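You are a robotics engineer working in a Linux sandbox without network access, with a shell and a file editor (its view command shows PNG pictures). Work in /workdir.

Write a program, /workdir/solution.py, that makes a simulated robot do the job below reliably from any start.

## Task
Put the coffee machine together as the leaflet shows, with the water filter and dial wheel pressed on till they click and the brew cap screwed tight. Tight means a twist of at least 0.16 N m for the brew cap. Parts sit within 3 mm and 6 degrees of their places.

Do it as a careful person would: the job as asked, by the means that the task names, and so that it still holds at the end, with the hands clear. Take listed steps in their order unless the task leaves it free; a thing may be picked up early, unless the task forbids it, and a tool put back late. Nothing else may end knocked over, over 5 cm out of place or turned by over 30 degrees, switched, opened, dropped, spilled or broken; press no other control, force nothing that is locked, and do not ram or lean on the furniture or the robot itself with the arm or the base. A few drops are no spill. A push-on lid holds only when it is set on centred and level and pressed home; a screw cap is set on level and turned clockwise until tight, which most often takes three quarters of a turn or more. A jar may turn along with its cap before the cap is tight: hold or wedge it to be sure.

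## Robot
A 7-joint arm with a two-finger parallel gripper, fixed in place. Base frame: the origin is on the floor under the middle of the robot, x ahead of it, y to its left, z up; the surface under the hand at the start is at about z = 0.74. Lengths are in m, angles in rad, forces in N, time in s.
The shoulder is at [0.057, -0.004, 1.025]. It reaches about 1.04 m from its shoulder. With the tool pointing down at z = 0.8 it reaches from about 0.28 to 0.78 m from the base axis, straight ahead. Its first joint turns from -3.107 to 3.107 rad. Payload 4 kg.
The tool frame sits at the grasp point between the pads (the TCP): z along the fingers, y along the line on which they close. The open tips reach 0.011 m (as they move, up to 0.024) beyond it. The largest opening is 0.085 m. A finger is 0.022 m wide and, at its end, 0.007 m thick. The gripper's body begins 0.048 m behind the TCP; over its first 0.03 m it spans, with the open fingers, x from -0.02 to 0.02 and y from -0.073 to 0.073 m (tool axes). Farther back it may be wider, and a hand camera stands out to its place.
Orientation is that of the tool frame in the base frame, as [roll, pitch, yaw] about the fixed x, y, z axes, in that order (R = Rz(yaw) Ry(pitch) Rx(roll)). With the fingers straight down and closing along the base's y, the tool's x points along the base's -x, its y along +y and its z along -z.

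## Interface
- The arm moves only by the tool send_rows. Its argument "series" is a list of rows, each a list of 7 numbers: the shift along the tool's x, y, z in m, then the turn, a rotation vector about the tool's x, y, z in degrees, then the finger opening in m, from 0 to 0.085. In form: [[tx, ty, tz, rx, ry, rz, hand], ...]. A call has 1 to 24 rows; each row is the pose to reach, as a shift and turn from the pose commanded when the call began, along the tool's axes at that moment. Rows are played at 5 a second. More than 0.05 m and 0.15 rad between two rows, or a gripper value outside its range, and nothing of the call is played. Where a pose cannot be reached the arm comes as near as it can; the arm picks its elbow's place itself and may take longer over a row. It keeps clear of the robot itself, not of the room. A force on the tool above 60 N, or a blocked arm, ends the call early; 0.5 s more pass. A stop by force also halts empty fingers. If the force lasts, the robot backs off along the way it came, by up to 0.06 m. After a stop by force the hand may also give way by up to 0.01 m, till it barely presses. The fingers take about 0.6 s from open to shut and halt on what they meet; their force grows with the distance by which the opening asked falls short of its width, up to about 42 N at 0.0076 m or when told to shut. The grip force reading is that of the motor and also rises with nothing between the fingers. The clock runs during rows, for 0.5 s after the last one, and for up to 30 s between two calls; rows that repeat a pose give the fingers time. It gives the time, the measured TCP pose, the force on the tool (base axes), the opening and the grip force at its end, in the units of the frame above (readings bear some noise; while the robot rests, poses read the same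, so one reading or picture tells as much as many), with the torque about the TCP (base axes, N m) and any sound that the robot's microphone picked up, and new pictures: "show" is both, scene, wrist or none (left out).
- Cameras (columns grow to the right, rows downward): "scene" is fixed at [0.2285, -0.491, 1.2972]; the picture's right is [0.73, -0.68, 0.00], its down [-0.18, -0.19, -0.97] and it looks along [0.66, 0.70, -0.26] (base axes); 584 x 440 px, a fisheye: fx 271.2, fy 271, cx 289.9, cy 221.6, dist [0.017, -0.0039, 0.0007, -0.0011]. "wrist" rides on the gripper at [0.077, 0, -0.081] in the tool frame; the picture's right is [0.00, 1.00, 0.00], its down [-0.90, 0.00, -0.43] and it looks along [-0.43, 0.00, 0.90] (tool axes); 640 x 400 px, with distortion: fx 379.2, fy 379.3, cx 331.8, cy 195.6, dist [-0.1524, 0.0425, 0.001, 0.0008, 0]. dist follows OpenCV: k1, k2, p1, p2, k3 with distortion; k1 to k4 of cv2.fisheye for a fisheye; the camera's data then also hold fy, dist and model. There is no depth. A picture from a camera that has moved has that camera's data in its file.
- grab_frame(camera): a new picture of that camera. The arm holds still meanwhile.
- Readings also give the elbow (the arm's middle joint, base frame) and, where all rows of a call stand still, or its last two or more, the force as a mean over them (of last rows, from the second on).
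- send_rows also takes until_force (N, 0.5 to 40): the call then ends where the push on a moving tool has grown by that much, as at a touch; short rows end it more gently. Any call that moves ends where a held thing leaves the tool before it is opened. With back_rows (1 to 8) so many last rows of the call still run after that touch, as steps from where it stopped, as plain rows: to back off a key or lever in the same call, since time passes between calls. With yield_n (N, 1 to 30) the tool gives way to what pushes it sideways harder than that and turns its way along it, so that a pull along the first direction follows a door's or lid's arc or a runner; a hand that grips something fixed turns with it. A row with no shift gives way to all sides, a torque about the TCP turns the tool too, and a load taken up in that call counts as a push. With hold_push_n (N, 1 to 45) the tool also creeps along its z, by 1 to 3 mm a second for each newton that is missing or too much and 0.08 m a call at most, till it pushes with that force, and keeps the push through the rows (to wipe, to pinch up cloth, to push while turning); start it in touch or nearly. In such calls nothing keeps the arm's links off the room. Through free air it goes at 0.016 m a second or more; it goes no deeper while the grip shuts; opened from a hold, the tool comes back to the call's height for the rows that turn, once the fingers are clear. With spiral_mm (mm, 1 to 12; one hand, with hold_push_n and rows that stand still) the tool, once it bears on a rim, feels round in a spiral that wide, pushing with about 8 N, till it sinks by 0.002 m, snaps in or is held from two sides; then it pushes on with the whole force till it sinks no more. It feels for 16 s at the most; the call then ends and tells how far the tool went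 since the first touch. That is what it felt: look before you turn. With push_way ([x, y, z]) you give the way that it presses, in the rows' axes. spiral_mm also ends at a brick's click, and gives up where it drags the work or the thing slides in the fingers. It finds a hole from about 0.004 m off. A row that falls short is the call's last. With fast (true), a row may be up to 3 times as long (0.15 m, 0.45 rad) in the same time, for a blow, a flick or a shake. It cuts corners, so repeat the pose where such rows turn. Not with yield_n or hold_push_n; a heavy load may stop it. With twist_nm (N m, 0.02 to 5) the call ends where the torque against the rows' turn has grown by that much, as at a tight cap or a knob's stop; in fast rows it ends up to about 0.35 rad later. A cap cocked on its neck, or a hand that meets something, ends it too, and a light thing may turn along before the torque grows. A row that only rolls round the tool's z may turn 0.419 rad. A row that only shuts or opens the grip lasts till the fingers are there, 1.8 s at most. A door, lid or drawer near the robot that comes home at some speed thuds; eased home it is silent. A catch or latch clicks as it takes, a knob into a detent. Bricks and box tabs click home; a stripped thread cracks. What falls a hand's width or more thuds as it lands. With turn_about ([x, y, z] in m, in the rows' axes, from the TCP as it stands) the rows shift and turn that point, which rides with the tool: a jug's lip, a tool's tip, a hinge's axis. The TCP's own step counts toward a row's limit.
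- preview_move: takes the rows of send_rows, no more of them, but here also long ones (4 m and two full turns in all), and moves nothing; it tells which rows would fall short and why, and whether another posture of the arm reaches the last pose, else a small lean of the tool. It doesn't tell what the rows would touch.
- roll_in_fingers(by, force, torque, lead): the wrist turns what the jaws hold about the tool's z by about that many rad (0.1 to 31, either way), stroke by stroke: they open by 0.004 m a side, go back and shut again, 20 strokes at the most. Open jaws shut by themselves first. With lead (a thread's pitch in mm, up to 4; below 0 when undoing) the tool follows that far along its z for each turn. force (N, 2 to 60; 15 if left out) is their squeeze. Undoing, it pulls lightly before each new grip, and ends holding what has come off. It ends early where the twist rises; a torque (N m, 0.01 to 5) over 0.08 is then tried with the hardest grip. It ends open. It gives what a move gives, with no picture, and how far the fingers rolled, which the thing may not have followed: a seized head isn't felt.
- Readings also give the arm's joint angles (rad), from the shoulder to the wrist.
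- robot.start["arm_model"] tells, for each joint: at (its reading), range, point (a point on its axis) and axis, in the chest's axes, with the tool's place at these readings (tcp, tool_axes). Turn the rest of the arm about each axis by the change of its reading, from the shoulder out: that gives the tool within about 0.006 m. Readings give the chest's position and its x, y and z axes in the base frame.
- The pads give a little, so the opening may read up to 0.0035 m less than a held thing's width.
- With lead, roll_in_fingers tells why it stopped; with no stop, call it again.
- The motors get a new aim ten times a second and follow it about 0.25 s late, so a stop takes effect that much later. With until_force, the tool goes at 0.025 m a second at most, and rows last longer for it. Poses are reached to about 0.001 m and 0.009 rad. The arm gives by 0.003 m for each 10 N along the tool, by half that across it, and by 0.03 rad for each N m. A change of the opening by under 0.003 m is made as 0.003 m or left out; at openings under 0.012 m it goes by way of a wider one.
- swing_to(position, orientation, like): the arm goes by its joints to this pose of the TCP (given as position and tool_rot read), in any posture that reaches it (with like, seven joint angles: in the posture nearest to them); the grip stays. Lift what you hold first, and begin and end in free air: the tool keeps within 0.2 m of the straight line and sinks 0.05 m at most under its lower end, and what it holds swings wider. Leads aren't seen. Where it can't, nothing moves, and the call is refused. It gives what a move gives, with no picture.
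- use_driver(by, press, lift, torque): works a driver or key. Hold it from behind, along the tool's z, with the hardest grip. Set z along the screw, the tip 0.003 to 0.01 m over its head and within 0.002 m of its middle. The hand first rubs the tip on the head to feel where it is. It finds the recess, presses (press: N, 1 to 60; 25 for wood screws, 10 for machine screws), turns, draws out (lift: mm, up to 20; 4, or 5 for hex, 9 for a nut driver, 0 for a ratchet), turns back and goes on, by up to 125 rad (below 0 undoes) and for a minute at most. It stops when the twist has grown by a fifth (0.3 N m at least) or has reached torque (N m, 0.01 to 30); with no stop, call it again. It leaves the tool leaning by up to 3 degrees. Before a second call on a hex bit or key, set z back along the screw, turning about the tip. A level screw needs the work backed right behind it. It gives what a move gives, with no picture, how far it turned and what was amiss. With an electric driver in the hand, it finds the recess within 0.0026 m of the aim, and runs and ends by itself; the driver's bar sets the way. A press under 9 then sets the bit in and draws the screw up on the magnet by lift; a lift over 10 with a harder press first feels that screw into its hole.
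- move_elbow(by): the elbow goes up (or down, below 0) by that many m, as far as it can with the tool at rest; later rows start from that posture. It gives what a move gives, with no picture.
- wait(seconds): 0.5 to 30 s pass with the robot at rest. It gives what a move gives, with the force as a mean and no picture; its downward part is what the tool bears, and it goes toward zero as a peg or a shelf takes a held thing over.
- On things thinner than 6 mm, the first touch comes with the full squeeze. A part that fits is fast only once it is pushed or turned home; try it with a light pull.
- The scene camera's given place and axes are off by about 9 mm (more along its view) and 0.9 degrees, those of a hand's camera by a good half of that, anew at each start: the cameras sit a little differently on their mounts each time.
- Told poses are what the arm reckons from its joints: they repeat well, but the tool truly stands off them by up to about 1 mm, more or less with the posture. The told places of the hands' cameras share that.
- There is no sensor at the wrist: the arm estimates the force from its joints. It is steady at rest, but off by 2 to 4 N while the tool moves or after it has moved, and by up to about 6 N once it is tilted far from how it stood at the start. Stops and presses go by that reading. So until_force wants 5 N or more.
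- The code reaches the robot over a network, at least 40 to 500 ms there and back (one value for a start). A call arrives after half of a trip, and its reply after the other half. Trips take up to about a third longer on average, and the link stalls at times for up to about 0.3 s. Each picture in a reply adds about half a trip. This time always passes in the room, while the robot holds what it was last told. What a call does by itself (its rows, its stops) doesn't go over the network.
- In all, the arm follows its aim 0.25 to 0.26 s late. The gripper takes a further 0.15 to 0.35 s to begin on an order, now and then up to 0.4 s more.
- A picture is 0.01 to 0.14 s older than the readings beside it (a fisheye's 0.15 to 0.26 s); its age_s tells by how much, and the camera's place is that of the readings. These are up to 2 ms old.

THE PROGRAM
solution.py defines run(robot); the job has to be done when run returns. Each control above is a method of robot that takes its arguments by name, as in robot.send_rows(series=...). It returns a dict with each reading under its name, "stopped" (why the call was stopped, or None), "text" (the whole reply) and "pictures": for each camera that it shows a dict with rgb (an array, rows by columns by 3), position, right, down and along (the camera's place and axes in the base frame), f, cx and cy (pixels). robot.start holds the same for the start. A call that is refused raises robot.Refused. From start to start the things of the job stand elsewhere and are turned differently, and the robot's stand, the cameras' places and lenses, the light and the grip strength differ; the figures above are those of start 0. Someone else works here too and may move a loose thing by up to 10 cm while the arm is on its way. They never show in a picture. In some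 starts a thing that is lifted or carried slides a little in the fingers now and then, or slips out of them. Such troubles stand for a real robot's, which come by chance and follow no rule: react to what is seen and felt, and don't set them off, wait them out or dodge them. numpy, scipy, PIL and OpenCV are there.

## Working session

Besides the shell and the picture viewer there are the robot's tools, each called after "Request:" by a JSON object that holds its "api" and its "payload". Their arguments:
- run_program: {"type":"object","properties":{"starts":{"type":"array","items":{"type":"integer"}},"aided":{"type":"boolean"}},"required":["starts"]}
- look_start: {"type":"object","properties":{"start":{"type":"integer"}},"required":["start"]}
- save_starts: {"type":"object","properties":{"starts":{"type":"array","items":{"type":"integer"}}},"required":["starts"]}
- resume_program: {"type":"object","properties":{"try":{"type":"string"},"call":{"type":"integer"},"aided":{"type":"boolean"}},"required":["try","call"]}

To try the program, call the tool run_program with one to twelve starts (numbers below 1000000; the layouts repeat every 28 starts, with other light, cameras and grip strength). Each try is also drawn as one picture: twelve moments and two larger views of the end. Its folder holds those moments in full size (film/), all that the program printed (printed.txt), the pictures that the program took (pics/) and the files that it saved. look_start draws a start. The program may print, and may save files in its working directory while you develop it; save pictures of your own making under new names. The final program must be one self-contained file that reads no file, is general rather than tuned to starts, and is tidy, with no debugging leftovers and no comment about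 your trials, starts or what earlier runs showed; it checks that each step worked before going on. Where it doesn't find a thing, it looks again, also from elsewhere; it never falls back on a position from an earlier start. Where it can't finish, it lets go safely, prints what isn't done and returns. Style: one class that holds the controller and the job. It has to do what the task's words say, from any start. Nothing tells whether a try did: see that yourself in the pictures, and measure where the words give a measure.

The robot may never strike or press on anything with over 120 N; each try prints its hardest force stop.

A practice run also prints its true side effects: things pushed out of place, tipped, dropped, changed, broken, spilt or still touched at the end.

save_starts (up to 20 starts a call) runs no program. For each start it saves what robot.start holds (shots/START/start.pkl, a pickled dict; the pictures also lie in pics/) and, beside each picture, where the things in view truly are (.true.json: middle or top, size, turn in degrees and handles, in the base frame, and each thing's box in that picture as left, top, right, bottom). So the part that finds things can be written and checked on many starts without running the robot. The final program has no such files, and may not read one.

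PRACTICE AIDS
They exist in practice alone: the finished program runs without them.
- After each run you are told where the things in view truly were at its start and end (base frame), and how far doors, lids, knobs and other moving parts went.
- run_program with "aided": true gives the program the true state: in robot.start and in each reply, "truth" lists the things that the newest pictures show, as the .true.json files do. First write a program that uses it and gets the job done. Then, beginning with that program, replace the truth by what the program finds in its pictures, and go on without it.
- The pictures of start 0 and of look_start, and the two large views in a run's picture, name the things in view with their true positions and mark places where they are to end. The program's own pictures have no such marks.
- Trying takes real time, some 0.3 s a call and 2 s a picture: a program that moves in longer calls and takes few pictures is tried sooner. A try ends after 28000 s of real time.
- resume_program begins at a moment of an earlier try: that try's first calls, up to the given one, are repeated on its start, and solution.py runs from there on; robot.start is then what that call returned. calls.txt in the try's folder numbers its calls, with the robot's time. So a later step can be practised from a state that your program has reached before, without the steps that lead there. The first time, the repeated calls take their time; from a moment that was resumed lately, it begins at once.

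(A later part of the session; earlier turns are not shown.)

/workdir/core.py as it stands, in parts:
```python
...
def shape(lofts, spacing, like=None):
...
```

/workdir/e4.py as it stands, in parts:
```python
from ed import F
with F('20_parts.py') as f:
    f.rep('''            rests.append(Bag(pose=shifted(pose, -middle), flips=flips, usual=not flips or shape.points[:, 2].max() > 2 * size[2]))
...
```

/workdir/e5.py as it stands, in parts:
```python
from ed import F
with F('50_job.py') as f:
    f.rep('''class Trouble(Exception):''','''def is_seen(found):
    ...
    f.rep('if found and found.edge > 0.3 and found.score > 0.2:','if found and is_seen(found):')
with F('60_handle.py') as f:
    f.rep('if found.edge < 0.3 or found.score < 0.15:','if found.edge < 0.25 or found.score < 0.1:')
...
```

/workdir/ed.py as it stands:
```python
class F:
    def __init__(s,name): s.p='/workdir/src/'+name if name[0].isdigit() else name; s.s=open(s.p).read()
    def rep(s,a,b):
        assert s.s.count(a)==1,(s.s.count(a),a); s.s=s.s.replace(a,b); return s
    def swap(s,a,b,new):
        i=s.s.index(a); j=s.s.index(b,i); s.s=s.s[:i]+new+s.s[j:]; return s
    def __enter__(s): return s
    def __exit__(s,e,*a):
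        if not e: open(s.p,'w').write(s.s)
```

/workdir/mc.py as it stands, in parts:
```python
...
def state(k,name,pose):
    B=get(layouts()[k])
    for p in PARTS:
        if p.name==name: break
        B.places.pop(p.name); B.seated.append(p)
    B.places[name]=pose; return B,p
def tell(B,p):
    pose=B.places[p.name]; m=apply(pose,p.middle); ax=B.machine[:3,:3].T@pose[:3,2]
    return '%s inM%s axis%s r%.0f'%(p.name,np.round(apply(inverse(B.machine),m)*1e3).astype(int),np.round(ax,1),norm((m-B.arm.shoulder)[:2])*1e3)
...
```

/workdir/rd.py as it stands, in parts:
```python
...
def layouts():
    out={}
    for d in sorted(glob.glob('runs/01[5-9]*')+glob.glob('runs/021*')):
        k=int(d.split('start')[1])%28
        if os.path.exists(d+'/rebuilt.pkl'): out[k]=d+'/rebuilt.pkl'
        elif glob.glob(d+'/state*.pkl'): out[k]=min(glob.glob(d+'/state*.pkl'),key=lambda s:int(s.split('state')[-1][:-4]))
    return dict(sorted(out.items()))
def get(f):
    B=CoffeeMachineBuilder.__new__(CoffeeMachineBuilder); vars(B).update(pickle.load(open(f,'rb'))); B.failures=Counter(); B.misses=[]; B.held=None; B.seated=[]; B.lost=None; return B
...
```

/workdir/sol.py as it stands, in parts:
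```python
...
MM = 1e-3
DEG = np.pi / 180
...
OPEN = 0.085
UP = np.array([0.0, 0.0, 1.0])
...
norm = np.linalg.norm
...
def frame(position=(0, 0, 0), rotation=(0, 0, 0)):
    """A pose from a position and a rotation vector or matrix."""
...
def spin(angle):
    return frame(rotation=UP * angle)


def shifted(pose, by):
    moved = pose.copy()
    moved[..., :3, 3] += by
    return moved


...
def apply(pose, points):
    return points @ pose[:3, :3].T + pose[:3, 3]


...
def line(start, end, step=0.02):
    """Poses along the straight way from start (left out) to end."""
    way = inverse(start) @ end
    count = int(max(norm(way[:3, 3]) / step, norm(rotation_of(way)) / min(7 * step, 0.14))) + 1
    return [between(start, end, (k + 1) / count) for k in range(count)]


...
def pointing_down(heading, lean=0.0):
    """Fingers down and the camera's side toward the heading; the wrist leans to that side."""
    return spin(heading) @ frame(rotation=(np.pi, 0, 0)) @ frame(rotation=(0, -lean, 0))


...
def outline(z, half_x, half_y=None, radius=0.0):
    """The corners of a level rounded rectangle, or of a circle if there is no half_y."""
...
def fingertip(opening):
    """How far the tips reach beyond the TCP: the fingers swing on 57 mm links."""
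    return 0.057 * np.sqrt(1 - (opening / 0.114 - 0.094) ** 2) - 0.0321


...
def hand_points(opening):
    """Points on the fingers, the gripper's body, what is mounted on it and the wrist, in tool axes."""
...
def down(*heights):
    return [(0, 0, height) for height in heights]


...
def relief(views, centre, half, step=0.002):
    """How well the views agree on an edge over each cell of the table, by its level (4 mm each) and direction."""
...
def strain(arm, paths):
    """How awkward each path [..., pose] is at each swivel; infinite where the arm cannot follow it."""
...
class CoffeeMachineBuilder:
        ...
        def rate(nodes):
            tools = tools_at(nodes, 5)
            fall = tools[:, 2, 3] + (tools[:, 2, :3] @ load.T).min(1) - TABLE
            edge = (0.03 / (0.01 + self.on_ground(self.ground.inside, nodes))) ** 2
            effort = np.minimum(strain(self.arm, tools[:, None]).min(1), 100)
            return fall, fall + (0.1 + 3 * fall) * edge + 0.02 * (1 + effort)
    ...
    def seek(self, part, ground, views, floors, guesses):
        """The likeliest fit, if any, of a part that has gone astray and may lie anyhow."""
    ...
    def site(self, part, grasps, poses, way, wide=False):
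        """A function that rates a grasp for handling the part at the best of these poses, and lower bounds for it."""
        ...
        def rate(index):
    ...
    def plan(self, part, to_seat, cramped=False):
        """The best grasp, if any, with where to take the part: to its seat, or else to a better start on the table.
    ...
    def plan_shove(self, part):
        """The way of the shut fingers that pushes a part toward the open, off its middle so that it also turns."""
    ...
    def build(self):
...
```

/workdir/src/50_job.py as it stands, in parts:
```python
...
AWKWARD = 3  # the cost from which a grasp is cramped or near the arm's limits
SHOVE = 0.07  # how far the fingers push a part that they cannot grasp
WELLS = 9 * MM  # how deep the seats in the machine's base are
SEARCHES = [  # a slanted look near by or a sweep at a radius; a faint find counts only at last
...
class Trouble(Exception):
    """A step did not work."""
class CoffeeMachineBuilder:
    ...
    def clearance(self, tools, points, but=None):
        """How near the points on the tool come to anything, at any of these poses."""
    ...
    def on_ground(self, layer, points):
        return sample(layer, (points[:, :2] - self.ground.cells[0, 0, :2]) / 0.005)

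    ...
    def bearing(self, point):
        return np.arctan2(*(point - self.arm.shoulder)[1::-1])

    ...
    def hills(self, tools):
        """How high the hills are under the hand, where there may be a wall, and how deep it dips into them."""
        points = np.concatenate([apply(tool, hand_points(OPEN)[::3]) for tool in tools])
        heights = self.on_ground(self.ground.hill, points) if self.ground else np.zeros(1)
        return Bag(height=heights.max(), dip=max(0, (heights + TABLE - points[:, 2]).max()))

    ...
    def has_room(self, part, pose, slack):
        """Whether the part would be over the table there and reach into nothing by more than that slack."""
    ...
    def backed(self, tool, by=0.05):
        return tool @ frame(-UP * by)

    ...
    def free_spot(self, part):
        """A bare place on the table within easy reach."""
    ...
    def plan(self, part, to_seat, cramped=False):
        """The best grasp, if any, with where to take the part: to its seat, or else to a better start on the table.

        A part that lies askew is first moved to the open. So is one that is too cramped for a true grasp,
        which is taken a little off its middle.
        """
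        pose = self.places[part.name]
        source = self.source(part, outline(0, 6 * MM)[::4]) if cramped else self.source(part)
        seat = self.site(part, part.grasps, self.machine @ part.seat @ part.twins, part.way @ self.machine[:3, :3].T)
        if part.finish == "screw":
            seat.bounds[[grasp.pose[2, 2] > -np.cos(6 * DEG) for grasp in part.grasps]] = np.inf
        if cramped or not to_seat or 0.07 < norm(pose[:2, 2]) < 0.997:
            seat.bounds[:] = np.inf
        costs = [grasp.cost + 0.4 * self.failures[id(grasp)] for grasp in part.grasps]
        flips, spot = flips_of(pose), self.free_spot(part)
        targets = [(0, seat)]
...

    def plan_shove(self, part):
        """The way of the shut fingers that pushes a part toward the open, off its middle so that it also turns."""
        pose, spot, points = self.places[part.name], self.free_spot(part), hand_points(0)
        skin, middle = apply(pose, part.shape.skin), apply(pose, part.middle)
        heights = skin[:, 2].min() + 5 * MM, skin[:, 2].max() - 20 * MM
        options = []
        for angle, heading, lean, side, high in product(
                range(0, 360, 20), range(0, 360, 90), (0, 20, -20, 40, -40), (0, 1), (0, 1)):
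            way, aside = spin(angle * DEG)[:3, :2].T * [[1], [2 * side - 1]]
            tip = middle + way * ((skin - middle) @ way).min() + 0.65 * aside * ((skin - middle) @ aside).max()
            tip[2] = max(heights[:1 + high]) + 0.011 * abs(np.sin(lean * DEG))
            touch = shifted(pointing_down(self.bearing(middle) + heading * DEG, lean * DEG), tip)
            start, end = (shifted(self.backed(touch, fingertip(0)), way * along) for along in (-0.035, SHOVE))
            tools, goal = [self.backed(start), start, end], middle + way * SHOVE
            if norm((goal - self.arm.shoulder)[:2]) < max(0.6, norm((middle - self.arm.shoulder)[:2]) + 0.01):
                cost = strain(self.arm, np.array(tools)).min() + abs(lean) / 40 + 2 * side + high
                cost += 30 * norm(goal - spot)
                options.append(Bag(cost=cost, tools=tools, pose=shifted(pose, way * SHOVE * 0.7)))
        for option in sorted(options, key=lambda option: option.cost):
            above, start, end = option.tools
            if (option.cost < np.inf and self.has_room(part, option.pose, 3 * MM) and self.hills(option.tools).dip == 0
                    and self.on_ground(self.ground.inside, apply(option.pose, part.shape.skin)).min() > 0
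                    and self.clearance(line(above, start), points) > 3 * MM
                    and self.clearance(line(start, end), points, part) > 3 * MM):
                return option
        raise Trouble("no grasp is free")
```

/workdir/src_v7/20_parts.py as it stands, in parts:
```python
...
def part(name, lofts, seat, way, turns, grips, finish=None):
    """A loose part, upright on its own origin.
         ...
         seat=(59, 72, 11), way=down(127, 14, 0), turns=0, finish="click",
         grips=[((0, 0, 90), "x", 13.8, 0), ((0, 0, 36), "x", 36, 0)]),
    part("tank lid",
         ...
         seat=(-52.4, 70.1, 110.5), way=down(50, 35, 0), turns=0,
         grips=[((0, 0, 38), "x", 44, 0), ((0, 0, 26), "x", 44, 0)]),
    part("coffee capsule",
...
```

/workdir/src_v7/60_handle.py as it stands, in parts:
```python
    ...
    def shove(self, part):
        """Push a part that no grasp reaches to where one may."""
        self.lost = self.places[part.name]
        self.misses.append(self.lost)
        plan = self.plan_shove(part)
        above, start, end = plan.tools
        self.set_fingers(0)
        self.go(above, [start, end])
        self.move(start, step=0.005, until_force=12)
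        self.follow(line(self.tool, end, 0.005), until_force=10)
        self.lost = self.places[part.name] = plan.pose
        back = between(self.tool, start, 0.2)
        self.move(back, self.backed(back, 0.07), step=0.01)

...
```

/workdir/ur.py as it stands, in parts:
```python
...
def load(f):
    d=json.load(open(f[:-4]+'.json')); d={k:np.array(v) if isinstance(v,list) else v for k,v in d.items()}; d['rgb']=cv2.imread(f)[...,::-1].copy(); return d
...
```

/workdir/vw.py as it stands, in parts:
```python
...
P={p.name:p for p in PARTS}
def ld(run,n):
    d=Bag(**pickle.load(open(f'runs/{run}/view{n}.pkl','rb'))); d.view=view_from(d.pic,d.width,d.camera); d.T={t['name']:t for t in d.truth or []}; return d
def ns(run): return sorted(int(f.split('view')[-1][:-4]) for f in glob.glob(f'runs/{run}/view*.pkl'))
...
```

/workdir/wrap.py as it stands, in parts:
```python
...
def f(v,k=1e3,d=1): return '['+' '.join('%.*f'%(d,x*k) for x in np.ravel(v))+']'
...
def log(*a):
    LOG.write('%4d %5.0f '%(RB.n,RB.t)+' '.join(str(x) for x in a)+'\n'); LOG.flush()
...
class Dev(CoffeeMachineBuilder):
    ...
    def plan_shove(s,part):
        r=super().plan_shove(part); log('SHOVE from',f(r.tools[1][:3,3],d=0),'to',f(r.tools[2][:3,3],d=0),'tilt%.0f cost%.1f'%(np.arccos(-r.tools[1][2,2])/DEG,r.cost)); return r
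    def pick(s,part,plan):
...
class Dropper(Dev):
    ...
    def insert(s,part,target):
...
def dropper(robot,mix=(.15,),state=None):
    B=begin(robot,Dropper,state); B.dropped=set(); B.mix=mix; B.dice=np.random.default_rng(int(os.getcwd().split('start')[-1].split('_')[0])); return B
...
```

```bash
cd /workdir; cat > mc2.py <<'EOF'
from mc import *
for k,name,fell,pose in pickle.load(open('hard%s.pkl'%sys.argv[1],'rb')):
    B,p=state(k,name,pose); t0=time.process_time(); how='plan'
    pl=B.plan(p,True)
    if not pl: pl=B.plan(p,True,cramped=True); how='cramped'
    if not pl:
        try: pl=B.plan_shove(p); how='shove'
        except Trouble: how='NONE'
    print(how,k,'fell' if fell else 'moved',tell(B,p),'%.0fs'%(time.process_time()-t0),flush=True)
EOF
(OMP_NUM_THREADS=1 timeout 570 python3 mc2.py 1 > o0.txt 2>&1 &) ; OMP_NUM_THREADS=1 timeout 570 python3 mc2.py 2 > o1.txt 2>&1; sleep 20; cat o0.txt o1.txt | sort
```

```text
NONE 1 fell brew chamber inM[-37 148  22] axis[ 0.9 -0.4  0. ] r592 20s
NONE 12 fell tank lid inM[-132  137   13] axis[0. 0. 1.] r689 5s
NONE 18 fell brew cap inM[-19 146  26] axis[0. 0. 1.] r656 36s
NONE 24 fell dial wheel inM[-127  -17   10] axis[-0. -0. -1.] r327 24s
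NONE 24 fell water filter inM[120  -5  18] axis[-0.7  0.7  0. ] r569 19s
NONE 24 fell water filter inM[123  40  18] axis[-0.1  1.   0. ] r569 20s
NONE 24 moved dial wheel inM[-146   84    9] axis[0. 0. 1.] r301 41s
NONE 26 moved water filter inM[-87 169  18] axis[ 0.9 -0.3  0. ] r723 12s
NONE 27 fell coffee capsule inM[-72 155  16] axis[0.3 0.9 0. ] r660 9s
NONE 7 fell water filter inM[ 76 137  18] axis[-0.9 -0.3  0. ] r671 15s
NONE 9 fell coffee capsule inM[-105  135   16] axis[-0.7 -0.7  0. ] r639 10s
cramped 1 fell tank lid inM[ 91 270  13] axis[ 0.  0. -1.] r742 1s
cramped 10 fell coffee capsule inM[-135   29   16] axis[ 0.6 -0.8  0. ] r542 8s
cramped 14 fell coffee capsule inM[-39 144  15] axis[-0. -0. -1.] r569 16s
cramped 17 fell coffee capsule inM[-132   58   16] axis[0.3 1.  0. ] r454 7s
cramped 18 fell water tank inM[147 121  57] axis[ 0.  0. -1.] r644 1s
cramped 19 fell coffee capsule inM[-69 161  15] axis[ 0.  0. -1.] r637 13s
cramped 19 fell drip cup inM[-77 171  29] axis[-0.7 -0.7  0. ] r647 2s
cramped 20 fell dial wheel inM[  44 -132   16] axis[-0.4 -0.9  0. ] r285 8s
cramped 21 fell coffee spout inM[-72 183  12] axis[1.  0.1 0. ] r577 2s
cramped 23 fell coffee capsule inM[-134   44   15] axis[0. 0. 1.] r247 25s
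cramped 25 fell coffee spout inM[ 89 174  12] axis[-1.   0.2  0. ] r621 1s
cramped 25 fell water tank inM[-79 262  57] axis[ 0.  0. -1.] r810 0s
cramped 3 fell coffee spout inM[-141   -2   12] axis[ 0.9 -0.5  0. ] r532 2s
cramped 7 fell coffee spout inM[159 -33  12] axis[-0.2  1.   0. ] r532 2s
shove 1 fell water tank inM[360  68  57] axis[-0.  0. -1.] r707 1s
shove 1 fell water tank inM[422 -12  29] axis[0.1 1.  0. ] r700 1s
shove 10 fell capsule bin inM[-130  141   28] axis[0.6 0.8 0. ] r647 1s
shove 10 fell capsule bin inM[-276  170   28] axis[0.3 0.9 0. ] r726 1s
shove 10 fell capsule bin inM[-286  130   28] axis[-1.   0.2  0. ] r695 1s
shove 10 fell capsule bin inM[-288  193   28] axis[-0.2  1.   0. ] r753 1s
shove 10 fell tank lid inM[138  97  13] axis[ 0.  0. -1.] r587 2s
shove 11 fell capsule bin inM[-59 155  44] axis[-1.   0.3  0. ] r522 4s
shove 12 moved tank lid inM[-296  189   13] axis[0. 0. 1.] r859 1s
shove 13 fell water tank inM[-152    5   43] axis[0.1 1.  0. ] r496 2s
shove 14 fell water tank inM[200  23  29] axis[-1.   0.2  0. ] r526 1s
shove 15 fell water tank inM[ 90 169  57] axis[-0.  0. -1.] r706 1s
shove 16 fell coffee spout inM[135  94  12] axis[1.  0.2 0. ] r330 2s
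shove 17 fell water tank inM[  1 192  57] axis[ 0.  0. -1.] r602 1s
shove 17 fell water tank inM[ 87 299  29] axis[-0.2  1.   0. ] r728 1s
shove 17 fell water tank inM[ 97 280  29] axis[1. 0. 0.] r714 1s
shove 18 fell capsule bin inM[-170  -85   28] axis[-0.8  0.6  0. ] r463 1s
shove 18 fell capsule bin inM[-173 -102   28] axis[-0.  1.  0.] r449 1s
shove 18 fell coffee spout inM[ 78 156  12] axis[-0.2 -1.   0. ] r669 2s
shove 18 fell water tank inM[176 183  57] axis[-0.  0. -1.] r711 1s
shove 18 fell water tank inM[243 207  29] axis[-0.1  1.   0. ] r752 1s
shove 19 fell drip grid inM[-383  224    7] axis[0. 0. 1.] r762 11s
shove 19 fell water filter inM[ 43 158  18] axis[-1.   0.2  0. ] r647 14s
shove 21 fell capsule bin inM[  -8 -189   28] axis[0.3 1.  0. ] r200 1s
shove 21 fell capsule bin inM[  10 -153   28] axis[-0.3  1.   0. ] r235 1s
shove 21 fell capsule bin inM[-105 -157   28] axis[0.2 1.  0. ] r259 1s
shove 23 fell water tank inM[308 103  29] axis[ 1.  -0.2  0. ] r693 1s
shove 24 fell capsule bin inM[-66 165  22] axis[-0. -0. -1.] r395 4s
shove 25 fell water tank inM[ 56 279  57] axis[-0.  0. -1.] r708 1s
shove 25 fell water tank inM[-51 240  29] axis[0.6 0.8 0. ] r774 1s
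shove 26 fell capsule bin inM[-163   88   28] axis[-0.3  0.9  0. ] r655 1s
shove 26 fell capsule bin inM[-165   21   44] axis[-0.3  1.   0. ] r590 3s
shove 3 fell water tank inM[262 166  57] axis[ 0. -0. -1.] r684 1s
shove 4 fell drip cup inM[124 275  29] axis[ 0.3 -0.9  0. ] r745 1s
shove 4 fell water tank inM[ 266 -191   29] axis[-0.2  1.   0. ] r838 1s
shove 4 fell water tank inM[ 281 -161   29] axis[ 1.  -0.3  0. ] r847 1s
shove 7 fell water tank inM[495 -43  29] axis[0.8 0.6 0. ] r726 1s
shove 8 fell drip cup inM[-149   84   29] axis[-0.8 -0.6  0. ] r370 2s
shove 9 fell water tank inM[201 214  29] axis[-0.7  0.7  0. ] r685 1s
shove 9 fell water tank inM[237 236  29] axis[ 1. -0.  0.] r712 1s
```

```bash
cd /workdir; cat > mc3.py <<'EOF'
from mc import *
import sol
H=[h for s in (1,2) for h in pickle.load(open('hard%d.pkl'%s,'rb'))]
want={(1,'brew chamber'),(12,'tank lid'),(18,'brew cap'),(24,'dial wheel'),(24,'water filter'),(26,'water filter'),(27,'coffee capsule'),(7,'water filter'),(9,'coffee capsule')}
def tryit(B,p,grasps,shifts):
    poses=[shifted(B.places[p.name]@tw,s) for s in shifts for tw in p.twins]
    s=B.site(p,grasps,poses,np.array(down(.03,0)),wide=True)
    for i in np.argsort(s.bounds):
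        if s.bounds[i]==np.inf: break
        if s.rate(i).cost<np.inf: return 'Y'
    return '-'
for k,name,fell,pose in [h for h in H if h[:2] in want][int(sys.argv[1])::2]:
    B,p=state(k,name,pose); t0=time.process_time()
    narrow=[Bag(**{**vars(g),'wide':min(OPEN,g.width+.009)}) for g in p.grasps]
    ring=lambda r: outline(0,r*MM)[::4]
    ax=pose[:3,2]*(1,1,0)
    r=[tryit(B,p,narrow,[np.zeros(3)]),tryit(B,p,p.grasps,ring(6)),tryit(B,p,p.grasps,ring(10)),tryit(B,p,p.grasps,[ax*d*MM for d in (-24,-12,12)]),tryit(B,p,narrow,[ax*d*MM for d in (-24,-12,12)])]
    print(*r,k,tell(B,p),'%.0fs'%(time.process_time()-t0),flush=True)
EOF
(OMP_NUM_THREADS=1 timeout 570 python3 mc3.py 0 > o0.txt 2>&1 &) ; OMP_NUM_THREADS=1 timeout 570 python3 mc3.py 1 > o1.txt 2>&1; sleep 60; cat o0.txt o1.txt
```

```text
- - - Y Y 1 brew chamber inM[-37 148  22] axis[ 0.9 -0.4  0. ] r592 46s
- - Y - - 24 dial wheel inM[-146   84    9] axis[0. 0. 1.] r301 60s
- - - - - 24 water filter inM[123  40  18] axis[-0.1  1.   0. ] r569 46s
- - Y - - 26 water filter inM[-36 184  18] axis[ 1.  -0.3  0. ] r735 21s
- - - - - 12 tank lid inM[-296  189   13] axis[0. 0. 1.] r859 1s
- - - Y Y 7 water filter inM[ 76 137  18] axis[-0.9 -0.3  0. ] r671 27s
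- - Y - - 24 dial wheel inM[-127  -17   10] axis[-0. -0. -1.] r327 35s
- - - - - 26 water filter inM[-87 169  18] axis[ 0.9 -0.3  0. ] r723 28s
- - - - - 9 coffee capsule inM[-105  135   16] axis[-0.7 -0.7  0. ] r639 18s
- - Y - - 12 tank lid inM[-132  137   13] axis[0. 0. 1.] r689 7s
- - - Y Y 24 water filter inM[120  -5  18] axis[-0.7  0.7  0. ] r569 34s
```

```bash
cd /workdir; pkill -f mc3.py; cat > e6.py <<'EOF'
from ed import F
with F('20_parts.py') as f:
    f.rep('''((0, 0, 36), "x", 36, 0)]),''','''((0, 0, 36), "x", 36, 0), ((0, 0, 12), "x", 36, 2)]),''')
    f.rep('''((0, 0, 26), "x", 44, 0)]),''','''((0, 0, 26), "x", 44, 0), ((0, 0, 12), "x", 44, 2)]),''')
with F('50_job.py') as f:
    f.rep("outline(0, 6 * MM)[::4]","outline(0, 7 * MM)[::4]")
    f.rep('''SHOVE = 0.07  # how far the fingers push a part that they cannot grasp
''','')
    i=f.s.index("    def plan_shove(self, part):")
    f.s=f.s[:i]+'''    def plan_shove(self, part):
        """The way of the shut fingers that pushes a part toward the open, off its middle so that it also turns."""
        pose, spot, points = self.places[part.name], self.free_spot(part), hand_points(0)
        skin, middle = apply(pose, part.shape.skin), apply(pose, part.middle)
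        heights = skin[:, 2].min() + 5 * MM, skin[:, 2].max() - 20 * MM
        hands = self.backed(np.array([pointing_down(self.bearing(middle) + heading * DEG, lean * DEG) for heading, lean
                                      in product(range(0, 360, 45), range(-60, 61, 20))]), fingertip(0))
        slants, options = norm(hands[:, :2, 2], axis=1), []
        for angle, (before, length) in product(range(0, 360, 20), ((0.035, 0.07), (0.02, 0.035))):
            way, aside = spin(angle * DEG)[:3, :2].T
            goal, pushed = middle + way * 0.07, shifted(pose, way * length * 0.7)
            if (norm((goal - self.arm.shoulder)[:2]) > max(0.6, norm((middle - self.arm.shoulder)[:2]) + 0.01)
                    or self.on_ground(self.ground.inside, apply(pushed, part.shape.skin)).min() <= 0
                    or not self.has_room(part, pushed, 3 * MM)):
                continue
            for side, high in product((-1, 1), (0, 1)):
                tip = middle + way * ((skin - middle) @ way).min()
                tip += 0.65 * side * aside * ((skin - middle) @ (side * aside)).max()
                touches = shifted(hands, (*tip[:2], max(heights[:1 + high])) + 0.011 * np.outer(slants, UP))
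                starts = shifted(touches, -way * before)
                paths = np.stack([self.backed(starts), starts, shifted(touches, way * length)], 1)
                costs = strain(self.arm, paths).min(1) + 1.6 * slants + side + high + 30 * norm(goal - spot)
                options += [Bag(cost=cost - 100 * length, tools=tools, pose=pushed)
                            for cost, tools in zip(costs, paths) if cost < np.inf]
        for option in sorted(options, key=lambda option: option.cost):
            above, start, end = option.tools
            if (self.clearance([start, end], points[::3], part) > 3 * MM and self.hills(option.tools).dip == 0
                    and self.clearance(line(above, start), points) > 3 * MM
                    and self.clearance(line(start, end), points, part) > 3 * MM):
                return option
        return None
'''
with F('60_handle.py') as f:
    f.rep('''        plan = self.plan_shove(part)
        above''','''        plan = self.plan_shove(part)
        if not plan:
            self.misses += [self.lost] * 3
            raise Trouble("no grasp is free")
        above''')
EOF
python3 e6.py; python3 build.py; sed -i 's/        try: pl=B.plan_shove(p); how=.shove./        pl=B.plan_shove(p); how="shove tilt%.0f len%.0f"%(np.arccos(-pl.tools[1][2,2])\/DEG,norm(pl.tools[1]-pl.tools[2])*1e3) if pl else "NONE"/; /except Trouble: how/d' mc2.py; cat mc2.py; (OMP_NUM_THREADS=1 timeout 570 python3 mc2.py 1 > o0.txt 2>&1 &) ; OMP_NUM_THREADS=1 timeout 570 python3 mc2.py 2 > o1.txt 2>&1; sleep 30; cat o0.txt o1.txt | sort | grep -v "cramped"
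```

```text
from mc import *
for k,name,fell,pose in pickle.load(open('hard%s.pkl'%sys.argv[1],'rb')):
    B,p=state(k,name,pose); t0=time.process_time(); how='plan'
    pl=B.plan(p,True)
    if not pl: pl=B.plan(p,True,cramped=True); how='cramped'
    if not pl:
        pl=B.plan_shove(p); how="shove tilt%.0f len%.0f"%(np.arccos(-pl.tools[1][2,2])/DEG,norm(pl.tools[1]-pl.tools[2])*1e3) if pl else "NONE"
    print(how,k,'fell' if fell else 'moved',tell(B,p),'%.0fs'%(time.process_time()-t0),flush=True)
NONE 18 fell brew cap inM[-19 146  26] axis[0. 0. 1.] r656 37s
NONE 24 fell dial wheel inM[-127  -17   10] axis[-0. -0. -1.] r327 25s
NONE 24 fell water filter inM[123  40  18] axis[-0.1  1.   0. ] r569 30s
NONE 27 fell coffee capsule inM[-72 155  16] axis[0.3 0.9 0. ] r660 10s
NONE 9 fell coffee capsule inM[-105  135   16] axis[-0.7 -0.7  0. ] r639 10s
plan 7 fell water filter inM[ 76 137  18] axis[-0.9 -0.3  0. ] r671 3s
shove tilt0 len105 10 fell capsule bin inM[-130  141   28] axis[0.6 0.8 0. ] r647 1s
shove tilt0 len105 13 fell water tank inM[-152    5   43] axis[0.1 1.  0. ] r496 2s
shove tilt0 len105 14 fell water tank inM[200  23  29] axis[-1.   0.2  0. ] r526 1s
shove tilt0 len105 17 fell water tank inM[  1 192  57] axis[ 0.  0. -1.] r602 1s
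shove tilt0 len105 18 fell coffee spout inM[ 78 156  12] axis[-0.2 -1.   0. ] r669 2s
shove tilt0 len105 19 fell water filter inM[ 43 158  18] axis[-1.   0.2  0. ] r647 21s
shove tilt0 len105 26 fell capsule bin inM[-165   21   44] axis[-0.3  1.   0. ] r590 3s
shove tilt0 len105 3 fell water tank inM[262 166  57] axis[ 0. -0. -1.] r684 1s
shove tilt0 len105 9 fell water tank inM[201 214  29] axis[-0.7  0.7  0. ] r685 0s
shove tilt20 len105 1 fell brew chamber inM[-37 148  22] axis[ 0.9 -0.4  0. ] r592 29s
shove tilt20 len105 1 fell water tank inM[360  68  57] axis[-0.  0. -1.] r707 1s
shove tilt20 len105 1 fell water tank inM[422 -12  29] axis[0.1 1.  0. ] r700 0s
shove tilt20 len105 10 fell capsule bin inM[-276  170   28] axis[0.3 0.9 0. ] r726 1s
shove tilt20 len105 10 fell capsule bin inM[-286  130   28] axis[-1.   0.2  0. ] r695 1s
shove tilt20 len105 10 fell capsule bin inM[-288  193   28] axis[-0.2  1.   0. ] r753 1s
shove tilt20 len105 11 fell capsule bin inM[-59 155  44] axis[-1.   0.3  0. ] r522 4s
shove tilt20 len105 15 fell water tank inM[ 90 169  57] axis[-0.  0. -1.] r706 1s
shove tilt20 len105 17 fell water tank inM[ 87 299  29] axis[-0.2  1.   0. ] r728 0s
shove tilt20 len105 17 fell water tank inM[ 97 280  29] axis[1. 0. 0.] r714 0s
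shove tilt20 len105 18 fell capsule bin inM[-170  -85   28] axis[-0.8  0.6  0. ] r463 1s
shove tilt20 len105 18 fell capsule bin inM[-173 -102   28] axis[-0.  1.  0.] r449 1s
shove tilt20 len105 18 fell water tank inM[176 183  57] axis[-0.  0. -1.] r711 1s
shove tilt20 len105 21 fell capsule bin inM[-105 -157   28] axis[0.2 1.  0. ] r259 1s
shove tilt20 len105 23 fell water tank inM[308 103  29] axis[ 1.  -0.2  0. ] r693 0s
shove tilt20 len105 24 fell capsule bin inM[-66 165  22] axis[-0. -0. -1.] r395 3s
shove tilt20 len105 25 fell water tank inM[ 56 279  57] axis[-0.  0. -1.] r708 1s
shove tilt20 len105 26 fell capsule bin inM[-163   88   28] axis[-0.3  0.9  0. ] r655 1s
shove tilt20 len105 4 fell water tank inM[ 266 -191   29] axis[-0.2  1.   0. ] r838 0s
shove tilt20 len105 7 fell water tank inM[495 -43  29] axis[0.8 0.6 0. ] r726 0s
shove tilt20 len105 8 fell drip cup inM[-149   84   29] axis[-0.8 -0.6  0. ] r370 2s
shove tilt20 len105 9 fell water tank inM[237 236  29] axis[ 1. -0.  0.] r712 0s
shove tilt20 len55 12 fell tank lid inM[-132  137   13] axis[0. 0. 1.] r689 5s
shove tilt40 len105 10 fell tank lid inM[138  97  13] axis[ 0.  0. -1.] r587 2s
shove tilt40 len105 12 moved tank lid inM[-296  189   13] axis[0. 0. 1.] r859 1s
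shove tilt40 len105 18 fell water tank inM[243 207  29] axis[-0.1  1.   0. ] r752 0s
shove tilt40 len105 19 fell drip grid inM[-383  224    7] axis[0. 0. 1.] r762 10s
shove tilt40 len105 21 fell capsule bin inM[  -8 -189   28] axis[0.3 1.  0. ] r200 1s
shove tilt40 len105 21 fell capsule bin inM[  10 -153   28] axis[-0.3  1.   0. ] r235 1s
shove tilt40 len105 25 fell water tank inM[-51 240  29] axis[0.6 0.8 0. ] r774 0s
shove tilt40 len105 27 fell drip cup inM[-179   49   29] axis[-0.9  0.5  0. ] r610 3s
shove tilt40 len105 4 fell water tank inM[ 281 -161   29] axis[ 1.  -0.3  0. ] r847 0s
shove tilt60 len105 16 fell coffee spout inM[135  94  12] axis[1.  0.2 0. ] r330 2s
```

```bash
cd /workdir; pkill -f mc2.py; cat > t20.py <<'EOF'
from mc import *
H=[h for s in (1,2) for h in pickle.load(open('hard%d.pkl'%s,'rb')) if h[:2] in ((26,'water filter'),)]
def go(B,p):
    t0=time.process_time(); how='plan'; pl=B.plan(p,False)
    if not pl: pl=B.plan(p,False,cramped=True); how='cramped'
    if not pl: pl=B.plan_shove(p); how="shove tilt%.0f len%.0f"%(np.arccos(-pl.tools[1][2,2])/DEG,norm(pl.tools[1]-pl.tools[2])*1e3) if pl else "NONE"
    print(how,pl and round(pl.cost,1),tell(B,p),'%.0fs'%(time.process_time()-t0),flush=True)
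B=get('runs/024_start54/state174.pkl'); B.seated=PARTS[:4]
for q in PARTS[:4]: B.places.pop(q.name,None)
import ep
d=ep.ld('024_start54',215); p=P['water filter']; V=[ep.ld('024_start54',n).view for n in [m for m in ep.ns('024_start54') if m<=215][-3:]]; c=np.array([.487,.563,.758]); B.lost=frame(c); B.places.pop(p.name)
B.places[p.name]=B.seek(p,relief(V,c,.12),V,FLOORS,[]).pose; go(B,p)
for k,name,fell,pose in H:
    B,p=state(k,name,pose); B.places['water tank']=get(layouts()[k]).places['water tank']; B.seated.pop(); go(B,p)
EOF
OMP_NUM_THREADS=1 timeout 570 python3 t20.py
```

```text
plan 16.4 water filter inM[-86 153  18] axis[1.  0.2 0. ] r707 2s
cramped 13.1 water filter inM[-87 169  18] axis[ 0.9 -0.3  0. ] r723 15s
plan 5.1 water filter inM[-36 184  18] axis[ 1.  -0.3  0. ] r735 1s
```

```bash
cd /workdir; python3 - <<'EOF'
from ed import F
with F('wrap.py') as f:
    f.rep("r=super().plan_shove(part); log('SHOVE from',","r=super().plan_shove(part); r and log('SHOVE from',")
EOF
cat > solution.py <<'EOF'
import sys; sys.path.insert(0,'/workdir')
import wrap
def run(robot): wrap.dropper(robot).build()
EOF
```

```text
(no output)
```

Request:
{"api": "run_program", "payload": {"starts": [101,102,110,111,108,121], "aided": true}}

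```text
start 101: the program ran to its end; ended at 4250 s after 1349 calls; force stops 0; side effects: coffee spout is still touched; picture: runs/025_start101/film.png
truly, at the start (base frame, m): coffee machine middle [0.465, -0.098, 0.811], turned -86.0 degrees; capsule bin middle [0.41, 0.354, 0.762], turned -176.0 degrees; drip cup middle [0.479, 0.14, 0.756], turned 89.0 degrees; drip grid middle [0.625, 0.227, 0.747], turned -164.0 degrees; water tank middle [0.672, -0.146, 0.797], turned 100.0 degrees; tank lid middle [0.544, -0.453, 0.752], turned -22.0 degrees; brew chamber middle [0.392, 0.258, 0.764], turned 44.0 degrees; coffee capsule middle [0.668, 0.323, 0.755], turned 152.0 degrees; coffee spout middle [0.385, -0.359, 0.756], turned 15.0 degrees; water filter middle [0.717, -0.26, 0.758], turned 150.0 degrees; brew cap middle [0.614, 0.084, 0.766], turned 155.0 degrees; dial wheel middle [0.473, -0.327, 0.749], turned 93.0 degrees
truly, at the end (base frame, m): coffee machine middle [0.465, -0.099, 0.811], turned -86.0 degrees; capsule bin middle [0.47, -0.047, 0.79], turned -86.0 degrees; drip cup middle [0.394, -0.052, 0.763], turned -86.0 degrees; drip grid middle [0.393, -0.052, 0.78], turned 94.0 degrees; water tank middle [0.541, -0.153, 0.804], turned 94.0 degrees; tank lid middle [0.542, -0.153, 0.868], turned -86.0 degrees; coffee spout middle [0.142, -0.015, 0.781], turned -94.0 degrees; water filter middle [0.541, -0.153, 0.801], turned -94.0 degrees; brew cap middle [0.531, -0.042, 0.901], turned 127.0 degrees; dial wheel middle [0.413, -0.166, 0.78], turned -71.0 degrees; leaflet middle [0.871, 0.201, 0.873], turned -81.0 degrees
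capsule bin: it slipped out of the fingers
capsule bin: it is no longer where it was
drip cup: dropped on purpose
drip grid: dropped on purpose
dial wheel: it slipped out of the fingers
dial wheel: dropped on purpose
water tank: dropped on purpose
water filter: dropped on purpose
tank lid: it slipped out of the fingers
tank lid: it has slid in the fingers
brew chamber: dropped on purpose
brew chamber: it slipped out of the fingers
coffee capsule: it slipped out of the fingers
brew cap: dropped on purpose
brew cap: it has slid in the fingers
coffee spout: dropped on purpose
coffee spout: it is no longer where it was
coffee spout: the fingers missed it
coffee spout: it is no longer where it was
coffee spout: no grasp is free
coffee spout: it is nowhere to be had
Not done: coffee spout.

start 102: the program ran to its end; ended at 2486 s after 912 calls; force stops 0; side effects: none; picture: runs/025_start102/film.png
truly, at the start (base frame, m): coffee machine middle [0.411, 0.37, 0.811], turned -45.0 degrees; capsule bin middle [0.12, 0.38, 0.762], turned -96.0 degrees; drip cup middle [0.05, 0.632, 0.756], turned 80.0 degrees; drip grid middle [0.154, 0.502, 0.747], turned -159.0 degrees; water tank middle [0.796, 0.246, 0.797], turned -62.0 degrees; tank lid middle [0.53, 0.151, 0.752], turned 95.0 degrees; brew chamber middle [0.299, 0.654, 0.764], turned 38.0 degrees; coffee capsule middle [0.502, 0.498, 0.755], turned 117.0 degrees; coffee spout middle [0.672, 0.462, 0.756], turned -125.0 degrees; water filter middle [0.716, 0.069, 0.758], turned 61.0 degrees; brew cap middle [0.214, 0.305, 0.766], turned 61.0 degrees; dial wheel middle [0.709, 0.183, 0.749], turned 77.0 degrees
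truly, at the end (base frame, m): coffee machine middle [0.411, 0.37, 0.811], turned -45.0 degrees; drip grid middle [0.327, 0.36, 0.78], turned 135.0 degrees; water tank middle [0.504, 0.378, 0.804], turned 134.0 degrees; tank lid middle [0.504, 0.378, 0.868], turned 135.0 degrees; coffee spout middle [0.35, 0.383, 0.874], turned -45.0 degrees; water filter middle [0.504, 0.378, 0.801], turned 149.0 degrees; brew cap middle [0.424, 0.456, 0.901], turned 146.0 degrees; dial wheel middle [0.415, 0.286, 0.78], turned -45.0 degrees; leaflet middle [0.479, 0.785, 0.873], turned -54.0 degrees
capsule bin: dropped on purpose
capsule bin: it has slid in the fingers
drip cup: dropped on purpose
drip grid: dropped on purpose
dial wheel: dropped on purpose
water tank: dropped on purpose
water filter: dropped on purpose
water filter: it slipped out of the fingers
tank lid: dropped on purpose
brew chamber: dropped on purpose
brew chamber: it has slid in the fingers
coffee capsule: dropped on purpose
brew cap: dropped on purpose
coffee spout: dropped on purpose
The coffee machine is put together.

start 110: the program ran to its end; ended at 2593 s after 951 calls; force stops 0; side effects: none; picture: runs/025_start110/film.png
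truly, at the start (base frame, m): coffee machine middle [0.446, 0.392, 0.811], turned -43.0 degrees; capsule bin middle [0.363, 0.615, 0.762], turned 141.0 degrees; drip cup middle [0.144, 0.7, 0.756], turned 126.0 degrees; drip grid middle [0.032, 0.59, 0.747], turned -36.0 degrees; water tank middle [0.48, 0.154, 0.797], turned 52.0 degrees; tank lid middle [0.624, 0.187, 0.752], turned 27.0 degrees; brew chamber middle [0.117, 0.509, 0.764], turned 148.0 degrees; coffee capsule middle [0.294, 0.707, 0.755], turned -92.0 degrees; coffee spout middle [0.645, 0.329, 0.756], turned -98.0 degrees; water filter middle [0.563, 0.518, 0.758], turned -34.0 degrees; brew cap middle [0.205, 0.578, 0.766], turned -161.0 degrees; dial wheel middle [0.731, 0.269, 0.749], turned 99.0 degrees
truly, at the end (base frame, m): coffee machine middle [0.446, 0.392, 0.811], turned -43.0 degrees; drip cup middle [0.362, 0.378, 0.763], turned 137.0 degrees; drip grid middle [0.363, 0.378, 0.78], turned -43.0 degrees; water tank middle [0.538, 0.404, 0.804], turned 137.0 degrees; tank lid middle [0.538, 0.404, 0.868], turned 138.0 degrees; coffee spout middle [0.385, 0.403, 0.874], turned -43.0 degrees; water filter middle [0.538, 0.404, 0.801], turned 33.0 degrees; brew cap middle [0.455, 0.479, 0.901], turned 172.0 degrees; dial wheel middle [0.454, 0.309, 0.78], turned -11.0 degrees
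capsule bin: dropped on purpose
drip cup: dropped on purpose
drip grid: dropped on purpose
dial wheel: dropped on purpose
water tank: dropped on purpose
water filter: dropped on purpose
tank lid: dropped on purpose
tank lid: it slipped out of the fingers
brew chamber: dropped on purpose
coffee capsule: dropped on purpose
brew cap: dropped on purpose
coffee spout: dropped on purpose
The coffee machine is put together.

start 111: the program ran to its end; ended at 1466 s after 568 calls; force stops 0; side effects: none; picture: runs/025_start111/film.png
truly, at the start (base frame, m): coffee machine middle [0.549, 0.022, 0.811], turned -104.0 degrees; capsule bin middle [0.411, 0.314, 0.762], turned 164.0 degrees; drip cup middle [0.635, 0.34, 0.756], turned -176.0 degrees; drip grid middle [0.433, 0.47, 0.747], turned -127.0 degrees; water tank middle [0.602, -0.2, 0.797], turned -70.0 degrees; tank lid middle [0.483, -0.185, 0.752], turned -155.0 degrees; brew chamber middle [0.33, 0.473, 0.764], turned 108.0 degrees; coffee capsule middle [0.553, 0.34, 0.755], turned 135.0 degrees; coffee spout middle [0.671, -0.293, 0.756], turned -105.0 degrees; water filter middle [0.466, -0.349, 0.758], turned -161.0 degrees; brew cap middle [0.59, 0.236, 0.766], turned -101.0 degrees; dial wheel middle [0.36, -0.037, 0.749], turned 12.0 degrees
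truly, at the end (base frame, m): coffee machine middle [0.549, 0.022, 0.811], turned -104.0 degrees; drip cup middle [0.497, 0.089, 0.763], turned -104.0 degrees; drip grid middle [0.498, 0.09, 0.78], turned 76.0 degrees; water tank middle [0.605, -0.052, 0.804], turned -104.0 degrees; tank lid middle [0.483, -0.185, 0.752], turned -155.0 degrees; brew chamber middle [0.33, 0.473, 0.764], turned 108.0 degrees; coffee capsule middle [0.553, 0.34, 0.755], turned 135.0 degrees; coffee spout middle [0.671, -0.293, 0.756], turned -105.0 degrees; water filter middle [0.607, -0.03, 0.808], turned 5.0 degrees; brew cap middle [0.59, 0.236, 0.766], turned -101.0 degrees; dial wheel middle [0.479, -0.025, 0.78], turned -34.0 degrees
capsule bin: dropped on purpose
drip cup: dropped on purpose
drip grid: dropped on purpose
dial wheel: dropped on purpose
dial wheel: it has slid in the fingers
water tank: dropped on purpose
water filter: dropped on purpose
water filter: no grasp is free
water filter: no grasp is free
water filter: no grasp is free
water filter: no grasp is free
water filter: it is nowhere to be had
Not done: water filter, tank lid, brew chamber, coffee capsule, brew cap, coffee spout.

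start 108: the program ran to its end; ended at 2605 s after 965 calls; force stops 0; side effects: none; picture: runs/025_start108/film.png
truly, at the start (base frame, m): coffee machine middle [0.507, -0.044, 0.811], turned 1.0 degrees; capsule bin middle [0.486, 0.169, 0.762], turned -70.0 degrees; drip cup middle [0.614, 0.192, 0.756], turned 78.0 degrees; drip grid middle [0.557, 0.401, 0.747], turned 139.0 degrees; water tank middle [0.378, -0.235, 0.797], turned 39.0 degrees; tank lid middle [0.578, -0.262, 0.752], turned 157.0 degrees; brew chamber middle [0.405, 0.395, 0.764], turned 8.0 degrees; coffee capsule middle [0.348, 0.286, 0.755], turned 3.0 degrees; coffee spout middle [0.384, -0.388, 0.756], turned -112.0 degrees; water filter middle [0.598, -0.412, 0.758], turned 89.0 degrees; brew cap middle [0.683, -0.023, 0.766], turned -3.0 degrees; dial wheel middle [0.339, 0.007, 0.749], turned 107.0 degrees
truly, at the end (base frame, m): coffee machine middle [0.507, -0.044, 0.811], turned 1.0 degrees; drip grid middle [0.457, -0.114, 0.78], turned -178.0 degrees; water tank middle [0.565, 0.029, 0.804], turned 1.0 degrees; tank lid middle [0.565, 0.029, 0.868], turned -178.0 degrees; coffee spout middle [0.456, -0.079, 0.874], turned 1.0 degrees; water filter middle [0.565, 0.029, 0.801], turned 9.0 degrees; brew cap middle [0.453, 0.024, 0.901], turned -24.0 degrees; dial wheel middle [0.572, -0.099, 0.78], turned 76.0 degrees
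capsule bin: dropped on purpose
drip cup: dropped on purpose
drip grid: dropped on purpose
dial wheel: dropped on purpose
water tank: dropped on purpose
water filter: dropped on purpose
tank lid: dropped on purpose
tank lid: no grasp is free
brew chamber: dropped on purpose
coffee capsule: dropped on purpose
brew cap: dropped on purpose
coffee spout: dropped on purpose
The coffee machine is put together.

start 121: the program ran to its end; ended at 1946 s after 729 calls; force stops 0; side effects: none; picture: runs/025_start121/film.png
truly, at the start (base frame, m): coffee machine middle [0.537, 0.051, 0.811], turned -97.0 degrees; capsule bin middle [0.424, 0.442, 0.762], turned 126.0 degrees; drip cup middle [0.378, 0.253, 0.756], turned 153.0 degrees; drip grid middle [0.548, 0.322, 0.747], turned -20.0 degrees; water tank middle [0.689, -0.173, 0.797], turned -114.0 degrees; tank lid middle [0.499, -0.188, 0.752], turned -71.0 degrees; brew chamber middle [0.329, 0.404, 0.764], turned -178.0 degrees; coffee capsule middle [0.585, 0.231, 0.755], turned 142.0 degrees; coffee spout middle [0.33, -0.155, 0.756], turned 146.0 degrees; water filter middle [0.622, -0.301, 0.758], turned -161.0 degrees; brew cap middle [0.543, 0.485, 0.766], turned 76.0 degrees; dial wheel middle [0.468, -0.311, 0.749], turned 179.0 degrees
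truly, at the end (base frame, m): coffee machine middle [0.537, 0.051, 0.811], turned -97.0 degrees; capsule bin middle [0.552, 0.102, 0.79], turned -97.0 degrees; drip cup middle [0.476, 0.111, 0.763], turned 83.0 degrees; drip grid middle [0.476, 0.111, 0.78], turned 83.0 degrees; water tank middle [0.601, -0.018, 0.804], turned -97.0 degrees; tank lid middle [0.601, -0.018, 0.868], turned -97.0 degrees; coffee spout middle [0.51, 0.106, 0.874], turned -97.0 degrees; water filter middle [0.601, -0.018, 0.801], turned -56.0 degrees; brew cap middle [0.613, 0.093, 0.901], turned 179.0 degrees; dial wheel middle [0.473, -0.005, 0.78], turned -44.0 degrees
capsule bin: dropped on purpose
drip cup: dropped on purpose
drip grid: dropped on purpose
dial wheel: dropped on purpose
water tank: dropped on purpose
water filter: dropped on purpose
tank lid: dropped on purpose
brew chamber: dropped on purpose
coffee capsule: dropped on purpose
brew cap: dropped on purpose
coffee spout: dropped on purpose
The coffee machine is put together.
```

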